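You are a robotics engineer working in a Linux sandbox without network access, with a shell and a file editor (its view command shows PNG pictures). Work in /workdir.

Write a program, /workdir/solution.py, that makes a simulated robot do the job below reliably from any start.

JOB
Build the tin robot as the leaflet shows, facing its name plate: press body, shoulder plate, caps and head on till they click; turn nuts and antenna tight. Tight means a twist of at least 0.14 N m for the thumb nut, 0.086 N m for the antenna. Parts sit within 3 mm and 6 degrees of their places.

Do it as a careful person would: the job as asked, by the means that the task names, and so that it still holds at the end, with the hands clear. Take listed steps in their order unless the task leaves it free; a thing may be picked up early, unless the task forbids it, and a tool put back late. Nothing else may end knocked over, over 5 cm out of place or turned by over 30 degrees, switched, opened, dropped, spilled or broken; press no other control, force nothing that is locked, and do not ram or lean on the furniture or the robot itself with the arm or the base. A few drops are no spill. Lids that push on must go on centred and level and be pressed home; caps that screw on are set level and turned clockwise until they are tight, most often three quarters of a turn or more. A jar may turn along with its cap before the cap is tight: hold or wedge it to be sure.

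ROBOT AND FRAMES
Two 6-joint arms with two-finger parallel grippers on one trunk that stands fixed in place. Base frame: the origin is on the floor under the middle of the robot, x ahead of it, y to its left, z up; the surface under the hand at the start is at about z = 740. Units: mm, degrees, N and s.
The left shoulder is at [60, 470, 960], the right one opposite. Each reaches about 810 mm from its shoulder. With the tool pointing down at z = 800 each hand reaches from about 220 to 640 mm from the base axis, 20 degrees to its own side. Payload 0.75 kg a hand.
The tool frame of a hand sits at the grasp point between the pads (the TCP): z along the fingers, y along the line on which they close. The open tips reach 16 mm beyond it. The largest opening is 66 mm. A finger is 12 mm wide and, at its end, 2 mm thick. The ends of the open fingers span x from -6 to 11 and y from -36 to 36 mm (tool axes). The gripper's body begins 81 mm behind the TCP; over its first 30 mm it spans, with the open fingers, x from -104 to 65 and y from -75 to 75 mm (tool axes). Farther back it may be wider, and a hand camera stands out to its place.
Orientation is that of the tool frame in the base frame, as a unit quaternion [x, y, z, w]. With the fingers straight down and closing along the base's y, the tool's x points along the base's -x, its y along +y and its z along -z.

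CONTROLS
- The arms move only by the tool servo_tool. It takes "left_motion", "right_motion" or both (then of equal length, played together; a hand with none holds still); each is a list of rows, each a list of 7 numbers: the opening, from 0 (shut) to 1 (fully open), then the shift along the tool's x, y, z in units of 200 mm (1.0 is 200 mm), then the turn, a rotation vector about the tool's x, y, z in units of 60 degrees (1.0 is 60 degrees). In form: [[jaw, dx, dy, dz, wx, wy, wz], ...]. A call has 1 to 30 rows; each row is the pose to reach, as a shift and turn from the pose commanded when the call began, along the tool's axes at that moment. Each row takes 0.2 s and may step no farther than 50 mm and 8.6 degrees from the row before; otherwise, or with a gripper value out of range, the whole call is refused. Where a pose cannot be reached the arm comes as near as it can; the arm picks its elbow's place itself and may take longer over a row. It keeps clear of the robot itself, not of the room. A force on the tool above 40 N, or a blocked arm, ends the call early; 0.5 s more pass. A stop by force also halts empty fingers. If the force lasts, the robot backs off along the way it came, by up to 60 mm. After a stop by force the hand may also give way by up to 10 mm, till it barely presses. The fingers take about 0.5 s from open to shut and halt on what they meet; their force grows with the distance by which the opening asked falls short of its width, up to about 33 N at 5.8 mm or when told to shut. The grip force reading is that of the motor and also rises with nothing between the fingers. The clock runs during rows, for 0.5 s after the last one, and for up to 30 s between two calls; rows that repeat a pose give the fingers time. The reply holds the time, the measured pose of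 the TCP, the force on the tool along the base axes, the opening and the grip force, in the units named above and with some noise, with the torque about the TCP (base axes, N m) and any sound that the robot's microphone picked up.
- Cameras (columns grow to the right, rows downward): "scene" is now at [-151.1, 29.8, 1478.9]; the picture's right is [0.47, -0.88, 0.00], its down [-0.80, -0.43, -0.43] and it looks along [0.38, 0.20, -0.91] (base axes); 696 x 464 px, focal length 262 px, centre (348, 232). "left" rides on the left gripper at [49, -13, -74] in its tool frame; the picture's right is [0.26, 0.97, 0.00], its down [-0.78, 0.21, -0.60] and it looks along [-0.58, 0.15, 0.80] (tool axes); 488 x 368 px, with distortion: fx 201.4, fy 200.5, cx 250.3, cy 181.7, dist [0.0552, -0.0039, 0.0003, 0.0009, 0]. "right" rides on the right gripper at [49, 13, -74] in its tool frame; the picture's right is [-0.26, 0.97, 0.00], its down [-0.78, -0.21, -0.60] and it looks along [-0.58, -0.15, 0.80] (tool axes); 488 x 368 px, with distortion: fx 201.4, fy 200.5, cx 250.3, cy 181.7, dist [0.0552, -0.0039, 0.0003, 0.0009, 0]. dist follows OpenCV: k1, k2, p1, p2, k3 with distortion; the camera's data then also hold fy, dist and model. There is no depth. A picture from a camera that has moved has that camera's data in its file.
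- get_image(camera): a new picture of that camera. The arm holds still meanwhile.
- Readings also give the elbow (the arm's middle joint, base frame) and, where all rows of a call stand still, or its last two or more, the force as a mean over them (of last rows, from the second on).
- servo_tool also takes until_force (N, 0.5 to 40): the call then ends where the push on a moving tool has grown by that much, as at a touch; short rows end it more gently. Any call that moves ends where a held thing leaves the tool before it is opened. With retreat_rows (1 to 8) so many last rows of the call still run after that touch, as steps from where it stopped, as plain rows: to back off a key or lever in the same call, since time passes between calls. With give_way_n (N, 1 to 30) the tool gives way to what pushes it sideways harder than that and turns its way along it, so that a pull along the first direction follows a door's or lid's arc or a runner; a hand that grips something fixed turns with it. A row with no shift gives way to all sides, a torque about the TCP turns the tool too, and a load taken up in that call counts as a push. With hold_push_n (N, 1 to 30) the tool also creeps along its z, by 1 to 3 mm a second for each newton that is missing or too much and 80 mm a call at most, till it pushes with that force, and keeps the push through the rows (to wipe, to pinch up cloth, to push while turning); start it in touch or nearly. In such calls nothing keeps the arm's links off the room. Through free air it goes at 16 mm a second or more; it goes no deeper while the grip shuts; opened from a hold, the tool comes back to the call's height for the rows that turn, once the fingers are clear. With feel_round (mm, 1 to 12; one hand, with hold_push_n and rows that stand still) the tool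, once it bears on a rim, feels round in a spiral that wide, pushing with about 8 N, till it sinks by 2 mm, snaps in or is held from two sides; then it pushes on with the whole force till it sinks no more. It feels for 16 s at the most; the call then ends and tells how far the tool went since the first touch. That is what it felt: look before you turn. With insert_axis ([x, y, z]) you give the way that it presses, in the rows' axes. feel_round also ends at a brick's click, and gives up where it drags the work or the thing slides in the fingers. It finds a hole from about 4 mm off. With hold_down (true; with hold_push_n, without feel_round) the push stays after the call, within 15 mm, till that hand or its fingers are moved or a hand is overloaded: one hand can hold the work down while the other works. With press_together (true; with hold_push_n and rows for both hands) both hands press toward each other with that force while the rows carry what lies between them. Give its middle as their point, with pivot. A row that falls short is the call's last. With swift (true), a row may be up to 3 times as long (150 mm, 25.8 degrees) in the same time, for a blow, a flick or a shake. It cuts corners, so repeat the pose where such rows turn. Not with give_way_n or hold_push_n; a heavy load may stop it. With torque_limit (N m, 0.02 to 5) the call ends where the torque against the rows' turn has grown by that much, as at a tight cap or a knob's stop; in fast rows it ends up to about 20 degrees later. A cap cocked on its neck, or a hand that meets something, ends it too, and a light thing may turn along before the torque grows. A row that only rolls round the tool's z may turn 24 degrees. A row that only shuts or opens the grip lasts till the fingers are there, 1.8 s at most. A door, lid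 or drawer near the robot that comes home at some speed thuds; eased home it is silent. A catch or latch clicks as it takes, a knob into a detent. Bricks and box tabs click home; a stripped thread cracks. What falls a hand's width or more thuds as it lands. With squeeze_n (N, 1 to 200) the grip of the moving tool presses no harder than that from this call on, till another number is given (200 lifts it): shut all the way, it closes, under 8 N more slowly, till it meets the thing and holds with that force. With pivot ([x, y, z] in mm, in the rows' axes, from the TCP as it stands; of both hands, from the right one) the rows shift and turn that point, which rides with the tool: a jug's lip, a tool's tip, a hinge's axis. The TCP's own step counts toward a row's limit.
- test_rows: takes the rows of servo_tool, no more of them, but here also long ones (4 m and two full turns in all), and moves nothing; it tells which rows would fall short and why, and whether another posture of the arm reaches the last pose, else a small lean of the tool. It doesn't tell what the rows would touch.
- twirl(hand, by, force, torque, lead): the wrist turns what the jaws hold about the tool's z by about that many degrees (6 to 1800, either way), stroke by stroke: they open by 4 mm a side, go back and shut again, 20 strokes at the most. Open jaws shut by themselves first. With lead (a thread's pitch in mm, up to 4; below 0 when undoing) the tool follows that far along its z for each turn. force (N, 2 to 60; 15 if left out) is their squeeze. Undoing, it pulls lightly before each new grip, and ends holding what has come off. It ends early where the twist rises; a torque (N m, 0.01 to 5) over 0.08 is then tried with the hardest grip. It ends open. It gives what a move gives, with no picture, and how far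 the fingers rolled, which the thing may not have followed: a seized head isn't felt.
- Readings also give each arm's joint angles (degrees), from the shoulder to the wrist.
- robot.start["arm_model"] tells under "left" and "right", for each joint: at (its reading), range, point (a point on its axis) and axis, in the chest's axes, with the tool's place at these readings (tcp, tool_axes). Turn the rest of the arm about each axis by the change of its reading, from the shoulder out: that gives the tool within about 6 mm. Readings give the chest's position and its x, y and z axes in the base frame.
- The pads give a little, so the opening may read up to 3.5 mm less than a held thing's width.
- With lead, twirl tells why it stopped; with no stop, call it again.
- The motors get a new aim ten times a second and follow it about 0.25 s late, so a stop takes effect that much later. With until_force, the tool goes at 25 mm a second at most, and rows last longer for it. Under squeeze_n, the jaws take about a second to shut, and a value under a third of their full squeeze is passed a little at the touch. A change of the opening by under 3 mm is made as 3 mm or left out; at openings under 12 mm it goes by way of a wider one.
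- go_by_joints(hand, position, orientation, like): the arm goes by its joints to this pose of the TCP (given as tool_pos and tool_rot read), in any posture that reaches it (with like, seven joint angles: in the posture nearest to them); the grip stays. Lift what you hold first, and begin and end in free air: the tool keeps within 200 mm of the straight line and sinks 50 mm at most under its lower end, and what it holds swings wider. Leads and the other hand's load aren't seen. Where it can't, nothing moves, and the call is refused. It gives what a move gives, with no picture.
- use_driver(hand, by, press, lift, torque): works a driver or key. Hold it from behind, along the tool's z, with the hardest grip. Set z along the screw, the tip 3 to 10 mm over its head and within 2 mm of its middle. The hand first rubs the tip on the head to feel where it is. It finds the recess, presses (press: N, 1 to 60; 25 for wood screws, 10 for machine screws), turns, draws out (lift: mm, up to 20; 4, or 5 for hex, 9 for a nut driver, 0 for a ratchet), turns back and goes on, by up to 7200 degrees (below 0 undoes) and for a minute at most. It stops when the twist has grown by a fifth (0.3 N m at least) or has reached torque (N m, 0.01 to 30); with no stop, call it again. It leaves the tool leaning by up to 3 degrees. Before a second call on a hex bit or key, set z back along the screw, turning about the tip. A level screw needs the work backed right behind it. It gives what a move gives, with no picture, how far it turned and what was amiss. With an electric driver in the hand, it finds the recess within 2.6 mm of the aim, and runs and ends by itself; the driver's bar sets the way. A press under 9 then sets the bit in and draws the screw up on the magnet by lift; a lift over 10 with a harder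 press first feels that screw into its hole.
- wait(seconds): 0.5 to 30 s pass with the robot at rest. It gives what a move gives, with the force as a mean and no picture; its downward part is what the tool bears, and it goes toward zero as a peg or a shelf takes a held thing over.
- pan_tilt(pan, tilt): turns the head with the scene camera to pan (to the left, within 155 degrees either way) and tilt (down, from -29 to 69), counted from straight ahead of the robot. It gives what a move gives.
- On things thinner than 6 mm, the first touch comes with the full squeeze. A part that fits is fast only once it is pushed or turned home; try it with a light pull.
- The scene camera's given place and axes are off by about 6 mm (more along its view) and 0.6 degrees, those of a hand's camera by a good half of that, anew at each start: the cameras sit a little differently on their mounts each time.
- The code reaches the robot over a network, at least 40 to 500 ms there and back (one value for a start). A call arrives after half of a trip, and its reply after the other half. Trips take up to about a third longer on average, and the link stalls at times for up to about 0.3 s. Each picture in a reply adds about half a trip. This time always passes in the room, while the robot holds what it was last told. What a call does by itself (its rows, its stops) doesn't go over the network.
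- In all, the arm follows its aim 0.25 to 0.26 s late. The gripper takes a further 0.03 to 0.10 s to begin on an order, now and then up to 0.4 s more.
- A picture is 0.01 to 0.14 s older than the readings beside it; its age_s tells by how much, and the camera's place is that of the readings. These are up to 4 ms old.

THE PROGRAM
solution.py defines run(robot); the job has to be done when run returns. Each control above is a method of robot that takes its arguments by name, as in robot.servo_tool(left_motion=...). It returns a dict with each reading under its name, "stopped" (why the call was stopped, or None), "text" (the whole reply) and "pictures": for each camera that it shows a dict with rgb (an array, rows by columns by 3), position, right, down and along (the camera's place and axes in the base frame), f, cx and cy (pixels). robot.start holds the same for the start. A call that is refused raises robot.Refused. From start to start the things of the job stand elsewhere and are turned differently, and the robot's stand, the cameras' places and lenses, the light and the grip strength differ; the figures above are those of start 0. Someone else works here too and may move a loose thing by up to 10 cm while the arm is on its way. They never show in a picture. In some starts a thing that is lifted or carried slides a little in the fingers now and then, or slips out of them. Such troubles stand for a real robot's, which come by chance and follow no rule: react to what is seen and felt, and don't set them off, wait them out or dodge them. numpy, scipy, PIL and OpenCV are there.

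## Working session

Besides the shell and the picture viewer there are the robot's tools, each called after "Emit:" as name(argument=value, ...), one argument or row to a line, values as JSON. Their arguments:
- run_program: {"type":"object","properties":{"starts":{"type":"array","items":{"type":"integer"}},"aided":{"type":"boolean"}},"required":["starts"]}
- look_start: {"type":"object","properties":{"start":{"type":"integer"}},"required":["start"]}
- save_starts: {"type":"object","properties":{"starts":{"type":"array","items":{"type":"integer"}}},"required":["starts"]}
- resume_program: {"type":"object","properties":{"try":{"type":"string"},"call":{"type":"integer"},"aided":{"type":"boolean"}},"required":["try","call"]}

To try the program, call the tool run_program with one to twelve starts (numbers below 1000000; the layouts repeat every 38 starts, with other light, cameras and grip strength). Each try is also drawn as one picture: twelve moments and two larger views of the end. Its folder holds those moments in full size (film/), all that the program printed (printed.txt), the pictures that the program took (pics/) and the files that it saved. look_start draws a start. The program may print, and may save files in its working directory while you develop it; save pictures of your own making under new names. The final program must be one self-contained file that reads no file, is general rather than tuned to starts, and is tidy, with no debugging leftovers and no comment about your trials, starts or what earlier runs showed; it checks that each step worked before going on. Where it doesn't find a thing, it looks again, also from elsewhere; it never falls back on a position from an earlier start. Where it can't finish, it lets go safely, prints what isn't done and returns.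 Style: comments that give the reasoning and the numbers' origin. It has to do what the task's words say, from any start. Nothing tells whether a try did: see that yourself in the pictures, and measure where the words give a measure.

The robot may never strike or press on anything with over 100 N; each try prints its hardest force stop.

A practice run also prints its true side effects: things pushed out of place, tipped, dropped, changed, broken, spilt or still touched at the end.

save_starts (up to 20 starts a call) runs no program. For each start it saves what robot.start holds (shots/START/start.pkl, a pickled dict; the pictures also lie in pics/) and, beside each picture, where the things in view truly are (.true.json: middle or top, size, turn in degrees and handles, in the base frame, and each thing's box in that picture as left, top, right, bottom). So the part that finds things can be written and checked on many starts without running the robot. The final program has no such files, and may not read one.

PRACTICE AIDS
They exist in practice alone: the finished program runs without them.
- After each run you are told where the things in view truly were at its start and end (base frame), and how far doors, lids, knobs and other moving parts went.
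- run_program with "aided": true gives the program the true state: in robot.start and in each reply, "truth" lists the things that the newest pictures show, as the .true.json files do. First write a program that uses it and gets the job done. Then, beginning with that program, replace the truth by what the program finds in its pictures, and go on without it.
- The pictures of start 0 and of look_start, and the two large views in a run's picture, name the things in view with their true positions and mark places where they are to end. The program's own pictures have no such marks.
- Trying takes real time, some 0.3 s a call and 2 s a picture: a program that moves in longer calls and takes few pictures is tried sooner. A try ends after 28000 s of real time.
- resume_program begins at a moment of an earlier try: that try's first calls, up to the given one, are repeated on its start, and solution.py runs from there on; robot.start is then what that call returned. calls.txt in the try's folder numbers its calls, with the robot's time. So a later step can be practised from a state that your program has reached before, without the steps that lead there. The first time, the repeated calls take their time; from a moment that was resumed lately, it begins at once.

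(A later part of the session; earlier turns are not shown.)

View /workdir/ev075.png

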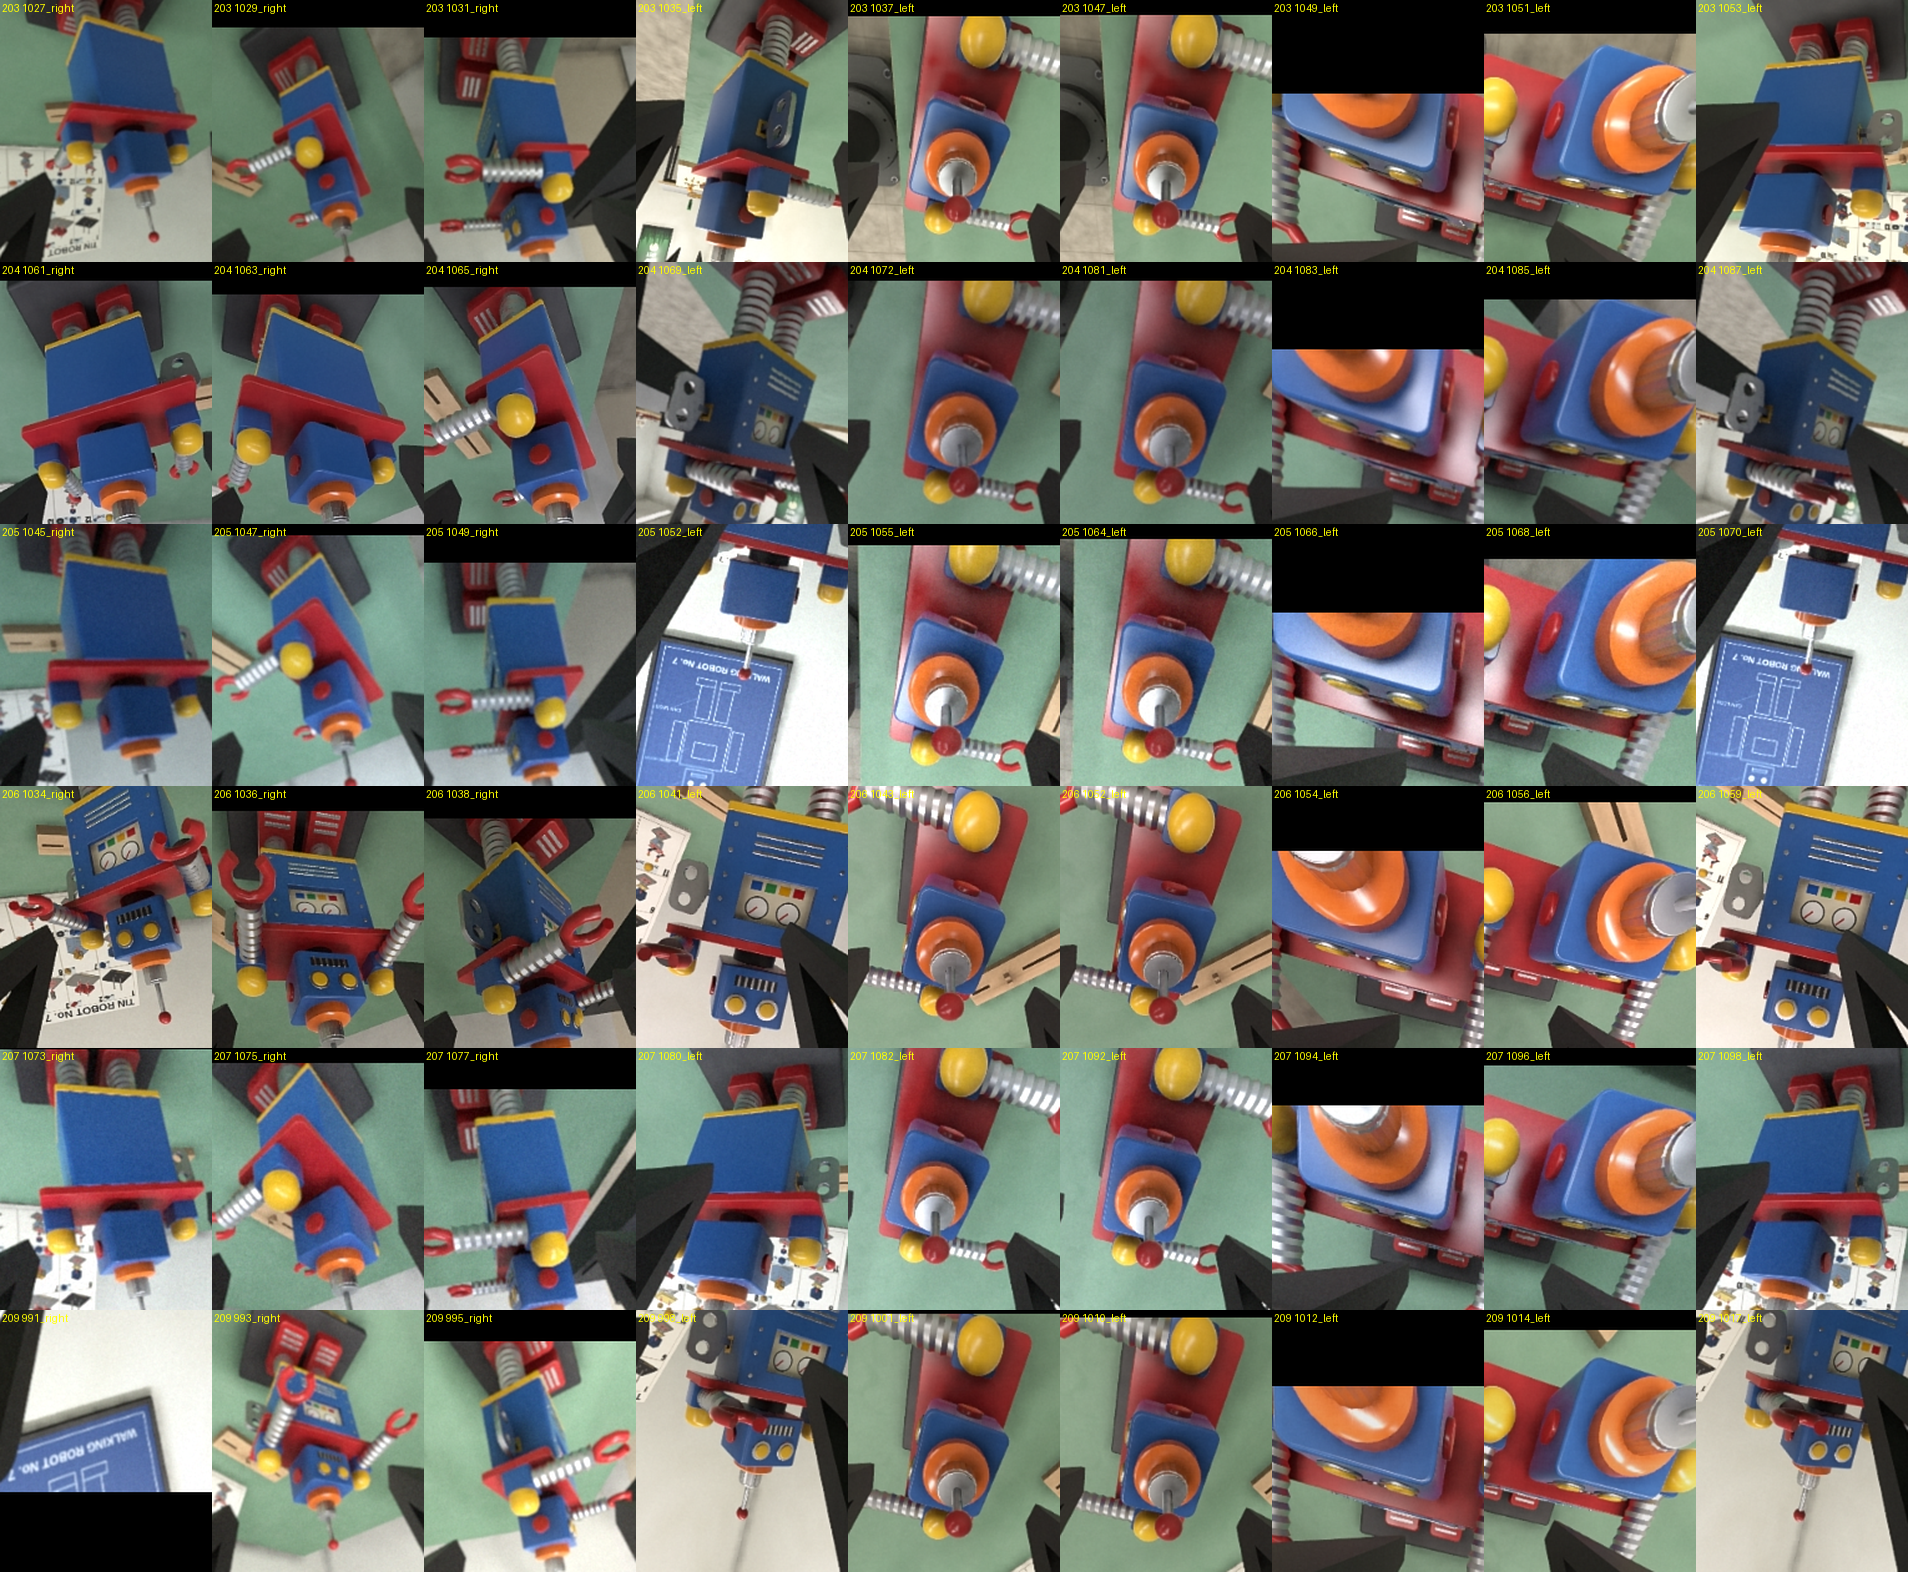

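View /workdir/runs/075_start208/film.png

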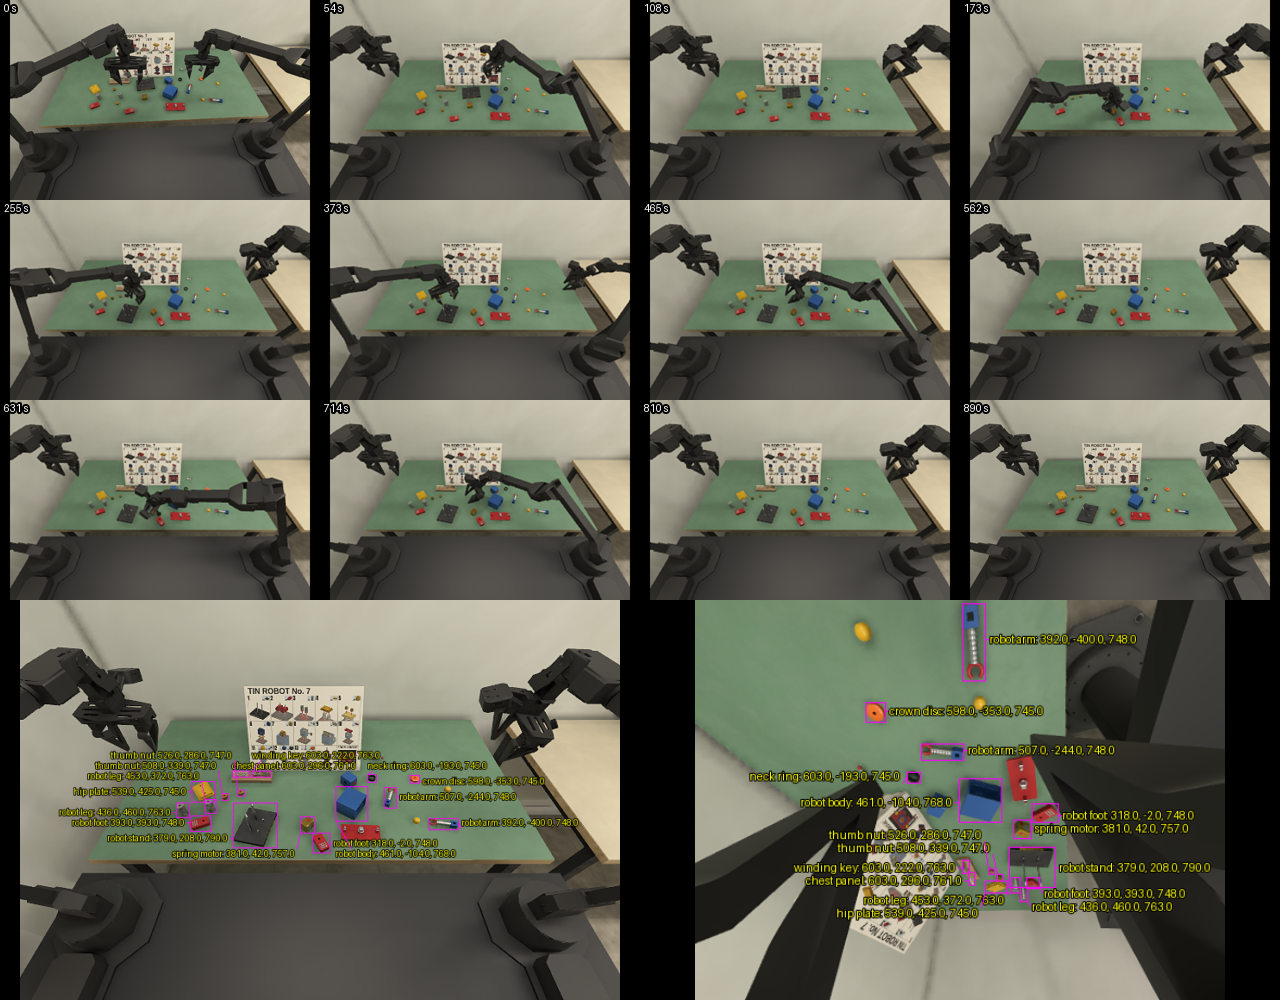

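```bash
cd /workdir && cp -r src src_bak13 && cp final.py fallback2.py && cat src/g_find.py
```

```text
# ---------------------------------------------------------------------------
# Finding the parts: the scene camera shows where something lies, and a hand's camera what it is.
# ---------------------------------------------------------------------------

def grown(mask, by):
    return cv2.dilate(mask.astype(np.uint8), cv2.getStructuringElement(cv2.MORPH_ELLIPSE, (2 * by + 1,) * 2)) > 0


def opened(mask, size):
    """The mask without what is thinner than `size` pixels."""
    return ndimage.grey_opening(mask, size)


def islands(mask):
    """The mask's connected pieces, the largest first, each as an array of pixels (column, row)."""
    labels, count = ndimage.label(mask, np.ones((3, 3)))
    return sorted((np.argwhere(labels == k + 1)[:, ::-1] for k in range(count)), key=len, reverse=True)


def posed(family, P):
    return [(P @ T, shape) for T, shape in family]


class View:
    """A picture with its camera's pose C, for comparing whole areas of colour."""

    def __init__(self, picture, C):
        self.picture, self.C, self.gains = picture, C, {}
        self.grid = np.dstack(np.meshgrid(np.arange(picture.width), np.arange(picture.height)))
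        self.rays = (picture.rays(self.grid) @ C[:3, :3].T).reshape(picture.height, picture.width, 3)
        # A hole or a small black thing takes on the hue round it, but it is darker than any shadow.
        light = picture.tint[..., 2]
        self.pit = ramp(ndimage.grey_closing(light, 13) - light, 0.3, 0.7)
        self.bare = ramp(np.hypot(*np.moveaxis(picture.tint[..., :2], 2, 0)), 0.16, 0.07) * ramp(light, -1.3, -0.9) * (1 - self.pit)
        self.green = self.bare > 0.4

    def ground(self, uv, height=0.0):
        """Where the pixels lie on a level this far above the table."""
        rays = self.picture.rays(uv) @ self.C[:3, :3].T
        return self.C[:3, 3] + rays * (TABLE_Z + height - self.C[2, 3]) / np.minimum(rays[:, 2:], -0.05)

    def pixels(self, points):
        return self.picture.project(apply(inv(self.C), points))

    def paint(self, bodies, window=np.s_[:, :], margin=0.0):
        """The colours that these posed shapes would show in a window of the picture; -1 where there is none."""
        rays = self.rays[window].reshape(-1, 3)
        depth, colours = (TABLE_Z - 10 - self.C[2, 3]) / np.minimum(rays[:, 2], -1e-6), np.full(len(rays), -1)
        for T, shape in bodies:
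            d, c = (shape if margin else shape.painted).cast(apply(inv(T), self.C[:3, 3]), rays @ T[:3, :3], margin)
            colours[d < depth] = c[d < depth]
            depth = np.minimum(depth, d)
        return colours.reshape(self.rays[window].shape[:2])

    def window(self, bodies, samples=999):
        """The part of the picture that holds the shapes, thinned out to about so many samples a side."""
        uv = self.pixels(np.concatenate([apply(T, shape.vertices) for T, shape in bodies]))
        low, high = (np.clip(c, 0, [self.picture.width, self.picture.height]).astype(int) for c in (uv.min(0) - 1, uv.max(0) + 2))
        step = 1 + (high - low).max() // samples
        return np.s_[low[1]:high[1]:step, low[0]:high[0]:step]

    def gain(self, colour):
        """What a pixel says for a shape that has this colour there: 1.3 if it has it too, -1 if it is bare table."""
        if colour not in self.gains:
            like = self.picture.likeness
            if colour == HOLE:
                # A hole shows its dark wall or the table, but not the bright paint round it.
                gain = 0.3 + np.maximum(1 - np.max([like(c) for c in (RED, BLUE, YELLOW, ORANGE)], axis=0), self.pit)
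            elif colour == BLACK:
                gain = 0.3 + np.maximum(like(colour), self.pit) - 1.3 * self.bare
            else:
                # Steel mirrors the table, so the table's colour says less against it.
                gain = 0.3 + like(colour) * (1 - self.pit) - (0.7 if colour == STEEL else 1.3) * self.bare
            self.gains[colour] = gain.astype(np.float32)
        return self.gains[colour]


class Draft:
    """One answer to what a blob is: a part with its riders, at the pose P."""

    def __init__(self, part, family, rest, P):
        self.part, self.family, self.rest, self.P = part, family, rest, P

    def settle(self, view, blob):
        """Slides the draft to where it explains the most. Returns False if its size or main colour rules it out."""
        # The first pass only centres it, since its size in the picture changes with its place.
        for nudges in ([0], np.linspace(-0.4, 0.4, 9)):
            bodies = posed(self.family, self.P)
            window = view.window(bodies, 3 * len(nudges) + 10)
            colours, area = view.paint(bodies, window), window[0].step ** 2
            uv, colours = view.grid[window][colours >= 0], colours[colours >= 0]
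            main = np.bincount(np.r_[colours, TABLE]).argmax()
            # Of a steel part, the blob may hold no more than the face that doesn't mirror the table.
            if not (0.35 < len(uv) * area / len(blob) < (5 if main == STEEL else 2.8)
                    and view.picture.likeness(main)[blob[:, 1], blob[:, 0]].mean() > 0.12):
                return False
            shifts = blob.mean(0) - uv.mean(0) + np.array(list(product(nudges, nudges))) * math.sqrt(len(uv) * area)
            gains = area * sum(sample(view.gain(c), uv[colours == c][:, None] + shifts).sum(0) for c in np.unique(colours))
            self.gain = gains.max()
            self.move(view, view.pixels(apply(self.P, self.part.shape.centre)) + shifts[gains.argmax()], self.P)
        return True

    def move(self, view, uv, P):
        """Lays the draft on the table with its middle at a pixel, turned as P is."""
        M = P @ inv(self.rest)
        spot = view.ground(uv, apply(self.rest, self.part.shape.centre)[2] - TABLE_Z)[0]
        self.P = shift(*spot[:2]) @ turn(Z, heading([M[0, 0] + M[1, 1], M[1, 0] - M[0, 1]])) @ self.rest

    def sharpen(self, view, fingers):
        """Fits the draft's edges, with some freedom off the table for a camera that isn't calibrated yet."""
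        middle = shift(*apply(self.P, self.part.shape.centre))
        guess = Guess(middle)
        sightings = [Sighting(view.picture, shape, [inv(view.C), guess, inv(middle) @ T]) for T, shape in posed(self.family, self.P)]
        Belief((guess, [4, 4, 5, 2, 2, 9])).fit(sightings + fingers, (8, 4, 2))
        self.support = max(s.support for s in sightings)
        self.show(view, guess.value @ inv(middle) @ self.P)

    def show(self, view, fitted):
        """Paints the draft at the pose that was fitted, and sums up what the picture says for it."""
        self.fitted, bodies = fitted, posed(self.family, fitted)
        self.move(view, view.pixels(apply(fitted, self.part.shape.centre)), fitted)
        window = view.window(bodies)
        self.colours = np.full(view.green.shape, -1)
        self.colours[window] = view.paint(bodies, window)
        self.gain = sum(view.gain(c)[self.colours == c].sum() for c in np.unique(self.colours) if c >= 0)
        self.quality = self.gain / 1.3 / max((self.colours >= 0).sum(), 1)
        return self

    def reversed(self, view):
        """The draft turned end for end within the same outline, so that only its marks can tell the two apart."""
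        middle = self.part.shape.centre
        fitted = self.fitted @ shift(*middle) @ turn(self.rest[2, :3], 180) @ shift(*-middle)
        return Draft(self.part, self.family, self.rest, None).show(view, fitted)

    def same(self, other):
        if other.rest is not self.rest:
            return False
        times = 360 / repeat(self.part.kind, self.rest[2, :3])
        return abs(wrap(heading((self.P @ inv(other.P))[:3, 0]) * times)) / times < 20

    def lead_over(self, other, view):
        """How many pixels speak for this draft against the other, leaving out slivers along the edges."""
        differ = opened(self.colours != other.colours, 2)
        own, rival = self.colours[differ], other.colours[differ]
        # Brightness counts for a third, as it changes with the shade.
        mine, theirs, seen = (tint * [1, 1, 0.3] for tint in (TINTS[own], TINTS[rival], view.picture.tint[differ]))
        votes = ((2 * seen - mine - theirs) * (mine - theirs)).sum(1) / (((mine - theirs) ** 2).sum(1) + 1e-6)
        holes = (own == HOLE) * 1 - (rival == HOLE)
        return np.where(holes, holes * (2 * view.pit[differ] - 1), np.clip(votes, -1, 1)).sum()


class Finder(Scene):
    # Till the parts are found, the hands stay above the tallest of them, the stand's rods.
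    UNKNOWN = (shift(500, 0, TABLE_Z), Shape(box(1000, 2000, 0, 100, BLACK)))
    SURE = 12       # A wrong draft leads by a few pixels at the most.
    sought = ()     # The parts that the last search did not find.
    puzzles = ()    # The places at which it saw something that it could not make out.
    scene_error = np.eye(4)     # The scene camera's true pose in the frame of its given one.

    def family(self, root):
        return [(inv(root.T) @ part.T, part.shape) for part in self.kit if part.root is root]

    def missing(self):
        return [part for part in self.kit if part.host is None and not part.guess]

    def identify(self, view, blob, fingers):
        """The draft that explains the blob best, with its lead over the next best; None if there is none."""
        ways = {(part.kind, *max(tuple((S[:3, :3] @ up).round(1)) for S in half_turns(part.kind))): (part, up)
                for part in self.kit if part.host is None for up in part.ups}
        drafts = []
        for part, up in ways.values():
            family, rest = self.family(part), resting(part.shape, up)
            for yaw in range(0, repeat(part.kind, up), 15):
                draft = Draft(part, family, rest, None)
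                draft.move(view, blob.mean(0), turn(Z, yaw) @ rest)
                if draft.settle(view, blob):
                    drafts.append(draft)
                elif yaw == 0:
                    break
        best = []
        for draft in sorted(drafts, key=lambda draft: -draft.gain):
            if (sum(other.rest is draft.rest for other in best) < 4 and len(best) < 12 + 3 * len(draft.part.ups)
                    and draft.gain > 0.4 * max([other.gain for other in best] + [0]) and not any(map(draft.same, best))):
                best.append(draft)
        for draft in best:
            draft.sharpen(view, fingers)
        best = sorted((draft for draft in best if draft.support > 0.45), key=lambda draft: -draft.gain)
        best[1:1] = [draft.reversed(view) for draft in best[:1]]
        best = [draft for k, draft in enumerate(best) if not any(map(draft.same, best[:k]))]
        for draft in best:
            draft.lead = min((draft.lead_over(other, view) for other in best if other is not draft), default=99)
        note_drafts(view, blob, best)
        return max(best, key=lambda draft: draft.lead, default=None)

    def beyond_table(self, points):
        return (points[..., :2] @ self.table[:, :2].T + self.table[:, 2]).max(-1)

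    def scan(self, arm, point, hunches):
        """Finds what the arm's last picture shows besides the known parts.

        A thing that is partly hidden, or that could as well be another, waits for a better view. If there
        is such a thing near the point, its place is returned, and what it seems to be is added to `hunches`."""
        picture, C = arm.picture, arm.T @ arm.mount.value
        known = sorted((part for part in self.parts if not isinstance(part.root.host, Arm)
                        and 0 < apply(inv(C), part.centre)[2] < 330
                        and picture.inside(picture.project(apply(inv(C), part.centre)))), key=lambda part: -part.shape.radius)
        if known:
            found = self.fit([arm], known, (8, 4, 2), 20)
            for part in known:
                if part.host is None and not part.built and part not in self.hidden:
                    if part.doubted and found[part] < FOUND:
                        note('  phantom', part.kind, part.centre)
                        self.forget(part)
                    part.doubted = found[part] < FOUND + 0.15 * part.doubted
            known = [part for part in known if part.root.guess and (found[part] > FOUND or part in self.hidden or part.built)]
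        view, fingers = View(picture, arm.T @ arm.mount.value), self.fingers(arm, arm)
        hiding = [(view.C @ follow(s.chain)[0], s.shape) for s in fingers]
        blocked = grown(view.paint(hiding, margin=1.0) >= 0, 3) | ~picture.inside(view.grid, 2)
        # The leaflet's place is known only roughly, so its outline is taken from the picture: a wide area without green.
        behind = (view.paint(self.fixtures[:2], margin=15.0) >= 0) & grown(opened(~opened(view.green, 5), 35), 3)
        behind |= self.beyond_table(view.ground(view.grid)).reshape(blocked.shape) > 60
        rest = ~view.green & ~blocked & ~behind & (view.paint([(part.T, part.shape) for part in known], margin=3.0) < 0)
        tried = []

        def blobs(mask):
            for blob in islands(opened(mask, 2)):
                spot = view.ground(blob.mean(0), 12)[0]
                # The smallest part covers 200 square millimetres, and steel may show only by half.
                if (len(blob) > 30 and len(blob) * (apply(inv(view.C), spot)[2] / picture.f[0]) ** 2 > 100
                        and np.linalg.norm(spot - view.C[:3, 3]) < 330 and self.beyond_table(spot) < 10):
                    yield blob, spot, np.linalg.norm(view.ground(blob, 12) - point, axis=1).min() < 35

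        # Things that overlap in the picture are told apart by their colours.
        for colour in (None, BLUE, RED, YELLOW, WOOD, BLACK, None):
            for blob, spot, wanted in blobs(rest if colour is None else rest & (picture.likeness(colour) > 0.5)):
                if not self.missing() or any(np.linalg.norm(spot - other) < 8 for other in tried):
                    continue
                tried.append(spot)
                draft = self.identify(view, blob, fingers)
                # A piece of a large part can look like a small one, so a small one has to be seen whole.
                if (not draft or draft.lead <= self.SURE and not wanted
                        or not picture.inside(view.pixels(apply(draft.fitted, draft.part.shape.vertices))).all()
                        or grown(blocked, 1)[draft.colours >= 0].mean() > 0.2 * (draft.part.shape.radius > 45)):
                    continue
                part = self.adopt(arm, draft, known)
                if part and draft.lead > self.SURE:
                    known += [member for member in self.kit if member.root is part]
                    rest &= ~grown(draft.colours >= 0, 3)
                    note('  found', part.kind, part.centre, part.T[2, :3], heading(part.T[:3, 0]))
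                elif part:
                    hunches.append((draft.lead, part, part.T))
                    self.forget(part)
        return next((spot for _, spot, wanted in blobs(rest) if wanted and self.missing()), None)

    def adopt(self, arm, draft, seen):
        """Takes the draft for a known part of its kind that should be near there, or else for a missing one."""
        kin = [part for part in self.kit if part.kind == draft.part.kind and part.host is None and part not in seen]
        spot = apply(draft.P, draft.part.shape.centre)
        kin = [part for part in kin if part.guess and np.linalg.norm(part.centre - spot) < 45] + [part for part in kin if not part.guess]
        if not kin:
            return None
        part, saved = kin[0], self.belief.save()
        before, ups = dict(vars(part)), draft.part.ups
        self.lay(part, draft.P, 25, 10)
        part.ups = ups      # A later view may still overrule this one.
        family = [member for member in self.kit if member.root is part]
        if part.kind in ('stand', 'rack'):
            draft.lead = self.way_round(arm, part, family)
        # The right shape has some 70 to 85 % of its edges in the picture, a wrong one up to 55 %.
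        if self.fit([arm], family, (4, 2))[part] > 0.6:
            part.doubted = not part.built
            if part.kind in HALF_TURNS and (ties := len(self.read_faces(arm, part))) > 1:
                draft.lead = min(draft.lead, self.SURE - ties)
            return part
        self.belief.restore(saved)
        vars(part).update(before)
        return None

    def way_round(self, arm, part, family):
        """The stand's plate and the rack's block are alike end for end, and steel takes on the colours round it.

        So the edges decide which way they face. Returns by how much; a wrong way wins by 6 points at the most."""
        start, ways, scores = self.belief.save(), [part.links, part.links + [turn(Z, 180)]], []
        for part.links in ways:
            sightings = self.sightings(arm, family)
            self.belief.fit(sightings, (4, 2))
            scores.append(sum((2 * s.support - 1) * s.seen for s in sightings))
            self.belief.restore(start)
        part.links = ways[np.argmax(scores)]
        note('  way round', part.kind, *scores)
        return np.ptp(scores)

    def read_faces(self, arm, part):
        """Gives the part the half turn that its faces speak for. Returns the turns that are still as likely."""
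        ways = [S for S in half_turns(part.kind) if np.max(np.dot(part.ups, (part.T @ S)[2, :3])) > 0.9]
        own, *others = sightings = self.sightings(arm, [part])
        for s in sightings:
            s.place()

        def tints(F, points, steepest):
            """Those of the points in the plane F that the camera sees, and their tints."""
            P = apply(F, np.c_[points, np.zeros(len(points))])
            uv, distance = arm.picture.project(P), np.linalg.norm(P, axis=1)
            nearest = np.min([s.cast(P / distance[:, None], 2.0)[0] for s in others], axis=0)
            seen = (nearest > distance - 1) & arm.picture.inside(uv) & (angle_between(F[:3, 2], -F[:3, 3]) < steepest)
            return points[seen], sample(arm.picture.tint, uv)[seen]

        def patch(F, width, height, contrast):
            points, tint = tints(F, np.array(list(product(*[np.arange(-5 - s / 2, 6 + s / 2) for s in (width, height)]))), 75)
            within, warmth = (np.abs(points) <= [width / 2, height / 2]).all(1), tint[:, 0] - tint[:, 1]
            if min(within.sum(), (~within).sum()) < 0.5 * width * height:
                return 0
            return np.sign(warmth[within].mean() - np.median(warmth[~within]) - contrast)

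        def domed(F):
            # The crown's top is a little domed and mirrors the lamps as streaks. Seen from above, they leave 0.05
            # or more over a smooth fit of its tint; its flat bottom leaves 0.012 at the most.
            face = np.array([p for p in product(range(-13, 14), repeat=2) if 5.5 < math.hypot(*p) < 13])
            points, tint = tints(F, face, 50)
            if len(points) < 0.95 * len(face) or abs(part.T[2, 2]) < 0.9:
                return 0
            A = np.c_[np.ones(len(points)), points, points ** 2, points.prod(1)]
            left = np.std(tint[:, 0] - A @ np.linalg.lstsq(A, tint[:, 0], rcond=None)[0])
            return 1 if left > 0.035 else -1 if left < 0.015 else 0

        votes = [domed(own.T @ S @ shift(0, 0, 10)) if part.kind == 'crown' else
                 sum(patch(own.T @ S @ at, *rest) for at, *rest in PATCHES[part.kind]) for S in ways]
        note('  faces', part.kind, *votes)
        part.links = part.links + [ways[np.argmax(votes)]]
        return [S for S, vote in zip(ways, votes) if vote == max(votes)]

    def viewpoint(self, arm, point, yaws, pitches):
        facing = heading(point - arm.linkage.shoulder)
        for yaw, pitch, distance in product(yaws, pitches, (225, 255, 290)):
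            T = self.aimed(arm, point, downward(point, facing + yaw, pitch), distance, (0, -0.4))
            q, line_of_sight = arm.posture(T), np.linspace(point, (T @ arm.mount.value)[:3, 3], 12)[3:]
            if (q is not None and DECK.gaps(line_of_sight, np.full(9, 10.0)).min() > 0
                    and self.gaps(arm, arm.balls(q, Arm.FULL), self.obstacles(), ()).min() > 15):
                return q
        return None

    def inspect(self, point, aside=False):
        """Looks at a point from above, then from round about, till it is clear what lies there."""
        arms = sorted((arm for arm in self.arms if not arm.held),
                      key=lambda arm: np.linalg.norm(point - arm.linkage.shoulder) + 120 * self.parked(arm))
        hunches, aslant, views = [], (30, 20, 10, 0, 40), 0
        angles = [((0, 25, -25), (0, 12, 25, 40, -15, -30)), ((60, 40), aslant), ((-60, -40), aslant),
                  ((0, 15, -15), aslant), ((130, 100), aslant), ((-130, -100), aslant)]
        for arm, (yaws, pitches) in product(arms, angles[aside:]):
            q = self.viewpoint(arm, point, yaws, pitches) if views < 6 else None
            if q is not None:
                self.park(arm.other)
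                self.travel(arm, q, Arm.FULL)
                arm.shoot()
                note_view(self, arm, point)
                point, views = self.scan(arm, point, hunches), views + 1
                if point is None:
                    return
        self.puzzles = [*self.puzzles, point]
        for _, part, T in sorted(hunches, key=lambda hunch: -hunch[0])[:1]:
            if not part.guess:
                note('  hunch', part.kind, T[:3, 3])
                self.lay(part, T, 6, 4)
                part.ups = RESTS[part.kind]

    def overview(self):
        """A picture of the whole table, with the pixels that the arms cover."""
        picture = Picture(self.robot.get_image(camera='scene')['pictures']['scene'])
        view = View(picture, picture.read @ self.scene_error)
        view.arms = np.zeros_like(view.green)
        for *centre, radius in np.concatenate([arm.balls() for arm in self.arms]):
            way = centre - view.C[:3, 3]
            view.arms |= view.rays @ unit(way) > math.cos((radius + 25) / np.linalg.norm(way))
        return view

    def map_table(self, view):
        """The table is the hull of the largest green area, and the leaflet the largest white area on it."""
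        top = cv2.convexHull(islands(opened(view.green, 3))[0].astype(np.int32))
        self.table = ConvexHull(view.ground(top)[:, :2]).equations
        tint = view.picture.tint
        white = (tint[..., 0] + tint[..., 1] > 0.15) & (np.abs(tint[..., 0] - tint[..., 1]) < 0.2) & (tint[..., 2] > 0.05)
        white &= cv2.fillConvexPoly(np.zeros(white.shape, np.uint8), top, 1) > 0
        sheet = islands(ndimage.binary_closing(white, np.ones((3, 3))))[0]
        foot = view.ground([(u, sheet[sheet[:, 0] == u, 1].max() + 0.5) for u in np.unique(sheet[:, 0])])
        # Parts in front of the leaflet notch its foot line, so the line that the most points lie on is taken.
        lines = [(a, unit(b - a)) for a, b in zip(foot, foot[len(foot) // 3:])]
        near = max((np.abs(np.cross(way, foot - a)[:, 2]) < 6 for a, way in lines), key=np.sum)
        slope, offset = np.polyfit(foot[near, 1], foot[near, 0], 1)
        y = (foot[near, 1].min() + foot[near, 1].max()) / 2
        self.fixtures[1:] = [(shift(slope * y + offset, y, TABLE_Z) @ turn(Z, -heading([1, slope])), LEAFLET)]

    def calibrate(self, view):
        """The hands' cameras have placed the parts to some 2 mm, which tells where the scene camera truly is."""
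        camera = Guess(view.C)
        Belief((camera, [6, 6, 10, 0.6, 0.6, 0.6])).fit(
            [Sighting(view.picture, part.shape, [Back(camera), part.T]) for part in self.parts], (9, 6, 3, 2))
        self.scene_error = inv(view.picture.read) @ camera.value
        note('scene', to_step(self.scene_error), self.fixtures[1][0][:2, 3])
        self.map_table(View(view.picture, camera.value))
        note('leaflet', self.fixtures[1][0][:2, 3])

    def gone(self, view, part):
        """Whether the scene picture shows bare table where the part should be, give or take 15 mm."""
        bodies = posed(self.family(part), part.T)
        window = view.window(bodies)
        own = view.paint(bodies, window) >= 0
        return own.any() and grown(opened(~view.green, 2), 4)[window][own].mean() < 0.4

    def leads(self, view):
        """Points at which the scene picture shows something besides the known parts."""
        known = view.paint([body for body in self.obstacles() if body is not self.UNKNOWN], margin=9.0) >= 0
        inside = self.beyond_table(view.ground(view.grid)).reshape(known.shape) < -8
        blobs = islands(opened(~view.green & inside & ~known & ~view.arms, 2))
        return [view.ground(blob.mean(0), 12)[0] for blob in blobs if len(blob) > 7]

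    def blind_spots(self, view):
        """Points round which the scene picture doesn't show all of the table, the most hidden first."""
        grid = np.array(list(product(range(220, 800, 95), range(-650, 800, 95), [TABLE_Z + 12])))
        round_about = (grid[:, None] + np.array(list(product(*[range(-45, 46, 15)] * 2, [-12])))).reshape(-1, 3)
        free = self.beyond_table(round_about) < 0
        for T, shape in self.obstacles():
            if shape is not self.UNKNOWN[1]:
                free &= shape.gaps(apply(inv(T), round_about + 5 * Z), np.zeros(len(free))) > 12
        hidden = (sample(~view.green * np.float32(1), view.pixels(round_about)) * free).reshape(len(grid), -1).mean(1)
        return [grid[k] for k in np.argsort(-hidden) if hidden[k] > 0.03]

    def search(self, view, needed):
        """Follows up the scene picture till nothing is missing. A glint can make one part look like another,
        so each is seen twice. Only for `needed` parts does the search go on where the scene camera can't see."""
        visited, checked, self.puzzles = [self.left.T[:3, 3]], [], []

        def fresh(points, done):
            return [p for p in points if cdist([p], done or [Z]).min() > 20
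                    and min(np.linalg.norm((p - arm.linkage.shoulder)[:2]) for arm in self.arms) < 800]

        while True:
            leads = fresh(self.leads(view), visited) if self.missing() else []
            doubted = fresh([part.centre for part in self.parts if part.doubted and part.host is None], checked)
            points = sorted(leads or doubted, key=lambda p: np.linalg.norm(p - visited[-1]))
            if not points and any(part in needed for part in self.missing()):
                whences = [np.r_[part.whence[:2], TABLE_Z + 12] for part in self.missing() if part in needed and part.whence.any()]
                points = fresh(whences + self.blind_spots(view), visited)
            if not points:
                return
            note('lead', points[0], len(leads), len(doubted), [part.kind for part in self.missing()][:4])
            aside = bool(doubted and not leads)
            (checked if aside else visited).append(points[0])
            self.inspect(points[0], aside)

    def take_stock(self, needed):
        """Checks that the loose parts are still where they were, and looks for the missing ones."""
        if self.table is not None:
            view = self.overview()
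            for part in self.parts:
                if part.host is None and self.gone(view, part):
                    note('gone', part.kind, part.centre)
                    self.forget(part)
        if not any(part in needed or part not in self.sought for part in self.missing()):
            return
        for arm in self.arms:
            self.park(arm)
        self.left.call('pan_tilt', pan=0, tilt=50)
        view, first = self.overview(), self.scene_error is Finder.scene_error
        if first:
            self.map_table(view)
        self.fixtures.append(self.UNKNOWN)
        try:
            self.search(view, needed)
            if any(part in needed for part in self.missing()):
                self.search(view, needed)
        finally:
            self.fixtures.pop()
        if first:
            self.calibrate(view)
        self.sought = self.missing()
        for part in self.sought:
            self.lose(part)

    def seek(self, arm, part):
        """The part is not where it was thought to be; it may still be in the picture."""
        point, root = part.centre, part.root
        self.forget(root)
        self.scan(arm, point, [])
        if not root.guess:
            raise Trouble('the %s is not where it was' % root.kind)
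```

```bash
cd /workdir && grep -n "    def \|^class \|^def " src/h_handle.py src/i_build.py src/f_scene.py; ls runs/075_start208/pics/*.png | sed 's/.*\///' | sort -n | tr '\n' ' '; cat devsol.py; cat sm.sh f.sh
```

```text
src/h_handle.py:11:class Grip:
src/h_handle.py:17:    def __init__(self, centre, axis, width, final=True, room=22.0, pad=PAD, flat=False, short=0.0):
src/h_handle.py:50:class Grasp:
src/h_handle.py:56:    def __init__(self, grip, spin, tilt, skew=0, slew=0, up=Z, room=None):
src/h_handle.py:66:def grasps(kind):
src/h_handle.py:74:    def fits(grasp):
src/h_handle.py:81:class Handler(Finder):
src/h_handle.py:84:    def tool_for(self, P, grasp):
src/h_handle.py:90:    def room(self, arm, part, P, grasp, obstacles):
src/h_handle.py:109:    def holds(self, arm, part, P, obstacles, options):
src/h_handle.py:129:    def best_holds(self, arm, part, obstacles, options, count=8):
src/h_handle.py:132:    def spots(self, part, arm, obstacles):
src/h_handle.py:151:    def places(self, arm, part, grasp, up, spot, obstacles):
src/h_handle.py:168:    def next_move(self, part, finals, keep_out=(), ignored=()):
src/h_handle.py:180:        def upright(grasp, lean=40):
src/h_handle.py:185:        def can(arms, P, options):
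src/h_handle.py:188:        def nearer(P):
src/h_handle.py:221:    def sight(self, arm, part, search):
src/h_handle.py:241:    def close_on(self, arm, part, grasp):
src/h_handle.py:284:    def pick(self, arm, part, grasp):
src/h_handle.py:300:    def empty(self, arm):
src/h_handle.py:304:    def gauge(self, viewers, part, beside=(), enough=0.62):
src/h_handle.py:333:    def let_go(self, arm, gape, back):
src/h_handle.py:339:    def lowered(self, arm, P):
src/h_handle.py:345:    def feel_down(self, arm):
src/h_handle.py:356:    def set_down(self, arm, P):
src/h_handle.py:388:    def put_away(self, arm):
src/h_handle.py:407:    def shove(self, point, radius):
src/h_handle.py:433:    def loose(self):
src/h_handle.py:436:    def upright_grasps(self, part):
src/h_handle.py:439:    def make_room(self, part, finals, keep_out):
src/h_handle.py:451:    def fetch(self, part, finals, keep_out=(), may_clear=True):
src/i_build.py:7:class Step:
src/i_build.py:11:    def __init__(self, kind, host, seat, gates, finish=None, stop=0.0, torque=0.0, way=-Z):
src/i_build.py:42:class Swollen:
src/i_build.py:45:    def __init__(self, shape):
src/i_build.py:48:    def gaps(self, points, radii):
src/i_build.py:52:class Builder(Handler):
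src/i_build.py:56:    def __init__(self, robot):
src/i_build.py:60:    def built(self, kind):
src/i_build.py:63:    def corridor(self, start, end):
src/i_build.py:68:    def within(self, part, shapes):
src/i_build.py:72:    def rack_gap(self, *corners):
src/i_build.py:85:    def choose_site(self):
src/i_build.py:122:    def drag_stand(self, site):
src/i_build.py:128:        def aslant(grasp):
src/i_build.py:151:    def survey_stand(self):
src/i_build.py:164:    def prepare_site(self):
src/i_build.py:179:    def clear_shadow(self):
src/i_build.py:198:    def goal(self, step, distance=0.0, spin=0.0):
src/i_build.py:202:    def stroke(self, step, H, grip, spin, spare):
src/i_build.py:219:    def best_spin(self, step, H, grip, spare):
src/i_build.py:223:    def final_grasps(self, step):
src/i_build.py:225:        def serves(grip, spin, tilt):
src/i_build.py:232:    def tool_at(self, step, distance, offset=np.zeros(6)):
src/i_build.py:237:    def whereabouts(self, step):
src/i_build.py:244:    def push(self, step):
src/i_build.py:247:    def neighbours(self, step):
src/i_build.py:253:    def line_up(self, step, viewers, distance):
src/i_build.py:266:    def peck(self, step, gate, offset):
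src/i_build.py:279:    def enter(self, step, gate, viewers):
src/i_build.py:287:        def near(points):
src/i_build.py:306:    def slide(self, step, distance):
src/i_build.py:311:    def present(self, part):
src/i_build.py:321:    def approach(self, step):
src/i_build.py:339:    def feed(self, step, viewers):
src/i_build.py:354:    def corner_first(self, step, slope):
src/i_build.py:358:        def poses(side):
src/i_build.py:366:    def tuck_motor(self, step):
src/i_build.py:379:    def tuck_panel(self, step):
src/i_build.py:391:    def put_on(self, step):
src/i_build.py:415:    def pull(self, step):
src/i_build.py:428:    def draw_out(self, step):
src/i_build.py:437:    def seat(self, step, spread, distance=0.0):
src/i_build.py:442:    def leave(self, step):
src/i_build.py:448:    def locate(self, step, viewers):
src/i_build.py:470:    def misfit(self, step):
src/i_build.py:480:    def hover(self, step):
src/i_build.py:493:    def take_hold(self, step):
src/i_build.py:497:    def nudge(self, step, excess):
src/i_build.py:509:    def measure(self, step):
src/i_build.py:519:    def verify(self, step, viewers):
src/i_build.py:539:    def take_off(self, step):
src/i_build.py:551:    def follow_stand(self, step, spin):
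src/i_build.py:558:    def screw(self, step):
src/i_build.py:600:    def tighten(self, step):
src/i_build.py:616:    def press(self, step, T):
src/i_build.py:630:    def push_home(self, step):
src/f_scene.py:7:def downward(point, yaw=0.0, pitch=0.0):
src/f_scene.py:12:def raised(T, height):
src/f_scene.py:16:class Part:
src/f_scene.py:19:    def __init__(self, kind):
src/f_scene.py:30:    def chain(self):
src/f_scene.py:35:    def root(self):
src/f_scene.py:39:    def T(self):
src/f_scene.py:43:    def centre(self):
src/f_scene.py:47:class Scene:
src/f_scene.py:48:    def __init__(self, robot):
src/f_scene.py:62:    def parts(self):
src/f_scene.py:66:    def first(self, kind):
src/f_scene.py:69:    def put(self, part, host, T, spread, about=None):
src/f_scene.py:80:    def lay(self, part, T, slack=3.0, spin=4.0):
src/f_scene.py:84:    def forget(self, part):
src/f_scene.py:90:    def lose(self, part):
src/f_scene.py:98:    def fingers(self, viewer, arm, weight=0.0):
src/f_scene.py:102:    def place_camera(self, arm):
src/f_scene.py:116:    def sightings(self, viewer, wanted):
src/f_scene.py:124:    def snap(self, viewer, parts, reach):
src/f_scene.py:148:    def fit(self, viewers, parts, reaches=(6, 3, 2), search=0):
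src/f_scene.py:153:        def attempt(chosen):
src/f_scene.py:188:    def look(self, viewers, parts, **how):
src/f_scene.py:193:    def aimed(self, arm, point, axes, distance, spot=(0, -0.2)):
src/f_scene.py:199:    def obstacles(self, skip=()):
src/f_scene.py:203:    def load(self, arm):
src/f_scene.py:207:    def gaps(self, arm, balls, obstacles, others=None):
src/f_scene.py:222:    def free(self, arm, corners, obstacles, margin, ends=(0, -1)):
src/f_scene.py:236:    def exits(self, arm, q, height, obstacles, margin):
src/f_scene.py:253:    def route(self, arm, goal):
src/f_scene.py:266:    def travel(self, arm, goal, jaw=None):
src/f_scene.py:289:    def rest_posture(self, arm):
src/f_scene.py:294:    def parked(self, arm):
src/f_scene.py:297:    def park(self, arm):
src/f_scene.py:304:    def watch(self, viewer, point, subjects, worker_postures=()):
000_left.png 000_right.png 000_scene.png 007_scene.png 009_left.png 012_left.png 014_left.png 016_left.png 019_left.png 021_left.png 024_left.png 027_left.png 031_right.png 033_right.png 036_right.png 038_right.png 042_left.png 046_left.png 048_left.png 052_right.png 054_right.png 057_right.png 059_right.png 061_right.png 065_right.png 067_right.png 070_right.png 072_right.png 074_right.png 077_right.png 079_right.png 083_left.png 088_left.png 090_left.png 097_left.png 102_left.png 104_left.png 110_left.png 115_left.png 117_left.png 124_left.png 129_left.png 131_left.png 137_left.png 147_left.png 149_left.png 157_left.png 159_left.png 161_left.png 164_left.png 167_left.png 170_right.png 173_right.png 177_scene.png 179_scene.png 181_left.png 183_left.png 185_left.png 187_left.png 189_left.png 191_left.png 194_left.png 196_left.png 201_right.png 204_right.png 206_right.png 208_right.png 210_right.png 212_right.png 214_right.png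 217_left.png 219_left.png 221_left.png 223_left.png 227_right.png 229_right.png 233_scene.png 235_scene.png 237_left.png 239_left.png 241_left.png 243_left.png 246_left.png 248_left.png 251_left.png 253_left.png 255_left.png 257_left.png 261_right.png 263_right.png 266_right.png 268_right.png 270_right.png 272_right.png 274_right.png 276_left.png 278_left.png 281_left.png 283_left.png 287_right.png 289_right.png 294_scene.png 296_scene.png 298_left.png 300_left.png 302_left.png 304_left.png 306_left.png 308_left.png 310_left.png 312_left.png 315_left.png 318_left.png 322_right.png 324_right.png 326_right.png 328_right.png 330_right.png 333_right.png 335_right.png 337_left.png 339_left.png 341_left.png 343_left.png 346_right.png 349_right.png 353_scene.png 355_scene.png 357_left.png 359_left.png 361_left.png 364_left.png 366_left.png 368_left.png 370_left.png 372_left.png 374_left.png 376_left.png 379_left.png 381_left.png 385_right.png 387_right.png 389_right.png 391_right.png 393_right.png 395_right.png 397_right.png 400_left.png 403_left.png 405_left.png 407_left.png 410_right.png 412_right.png 417_scene.png 419_scene.png 421_left.png 423_left.png 425_left.png 427_left.png 429_left.png 431_left.png 434_left.png 436_left.png 438_left.png 440_left.png 445_right.png 447_right.png 449_right.png 451_right.png 453_right.png 455_right.png 457_right.png 459_left.png 461_left.png 463_left.png 465_left.png 469_right.png 471_right.png 475_scene.png 477_scene.png 480_left.png 482_left.png 484_left.png 486_left.png 488_left.png 490_left.png 492_left.png 494_left.png 496_left.png 498_left.png 502_right.png 505_right.png 507_right.png 509_right.png 511_right.png 513_right.png 515_right.png 518_left.png 520_left.png 522_left.png 524_left.png 527_right.png 530_right.png 534_scene.png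 536_scene.png 538_left.png 540_left.png 542_left.png 544_left.png 546_left.png 549_left.png 551_left.png 553_left.png 555_left.png 557_left.png 561_right.png 563_right.png 565_right.png 567_right.png 570_right.png 572_right.png 574_right.png 576_left.png 578_left.png 580_left.png 582_left.png 585_right.png 587_right.png 592_scene.png 594_scene.png 597_left.png 599_left.png 601_left.png 603_left.png 605_left.png 607_left.png 609_left.png 611_left.png 613_left.png 615_left.png 619_right.png 621_right.png 623_right.png 625_right.png 627_right.png 630_right.png 632_right.png 635_left.png 637_left.png 639_left.png 641_left.png 644_right.png 646_right.png import sys; sys.path.insert(0,'/workdir')
from xp import *
def run(robot):
    if robot.start['time_s']>1:
        exec(open('/workdir/resume.py').read(),dict(globals(),robot=Rec(robot))); return
    sc=Job(Rec(robot)); n=int(os.getcwd().split('start')[-1])
    if 4180<=n<4300:
        sc.attempt(lambda: sc.take_stock(sc.kit)); save(sc,'stock'); json.dump(list(G.every.values()),open('/workdir/lay/%d.json'%(n%38),'w'))
        os.system('cp ck_%d.pkl /workdir/lay/%d.pkl; rm -f ck_*.pkl'%(G.n,n%38)); robot.pan_tilt(pan=150,tilt=-25); return
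    if 1000<=n<2000:
        exec(open('/workdir/e4.py').read(),globals())
        K=['leg','cap','motor','foot','crown','arm','head','nut','antenna','hip','body','ring','shoulder']; k=(n*7)%13
        droptest(sc,(K[k:]+K[:k])*2,n)
    else:
        if 2000<=n<3000:
            old=Builder.press
            Builder.press=lambda s,step,T: None if s.left.held else old(s,step,T)
        if 5000<=n<6000:
            old=Builder.press
            Builder.press=lambda s,step,T: None if step.pushes<3 and step in (s.steps[7],s.steps[14],s.steps[17]) else old(s,step,T)
        old2=Job.carry_out; once=[]
        def hook(s,step):
            if 3000<=n<3500 and step.kind=='nut' and not once:
                once.append(1); p=s.choose(step); s.lay(p,p.T@shift(0,0,14)@UNDER); note('HOOK nut flipped in the model')
            if 3500<=n<3800 and step.kind=='shoulder' and not once:
                once.append(1); k=s.steps[9]; s.hover(k); s.take_hold(k); a=s.left; a.grip(0)
                a.glide(shift(*(s.goal(k)[:3,0]*75))@a.T,step=6); a.grip(30); a.glide(raised(a.T,60)); note('HOOK key dropped')
            return old2(s,step)
        Job.carry_out=hook
        sc.run()
    note_stage(sc,'end'); report(sc)
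#!/bin/bash
# summary of a batch
for d in /workdir/runs/$1_start*; do echo "== $(basename $d) $(grep -c 'CHECKPOINT done' $d/out.txt) steps; scrubs $(grep -c ' scrub 0.50' $d/out.txt) moves $(grep -c ' move ' $d/out.txt) real $(grep 'CHECKPOINT end' $d/out.txt | awk '{print $NF}')"
grep -h "TROUBLE\|EXCEPTION\| gone \|too wide\|nudged\|hunch\|shadowed\|REFUSED\|thud\|crack" $d/out.txt | sed 's/  */ /g; s/ real [0-9]*//; s/CHECKPOINT //' | cut -c1-130 | head -${2:-12}; grep -h "could not\|not clearly\|Giving" $d/printed.txt | cut -c1-100; [ -f $d/final.json ] && python /workdir/fin.py 2.3 $d | cut -c1-300; done
f () 
{ 
    awk -v a=$2 -v b=$3 '$1>=a && $1<=b' runs/073_start$1/out.txt | grep -v 'stops so far' | sed 's/  */ /g' | cut -c1-${4:-190}
}
```

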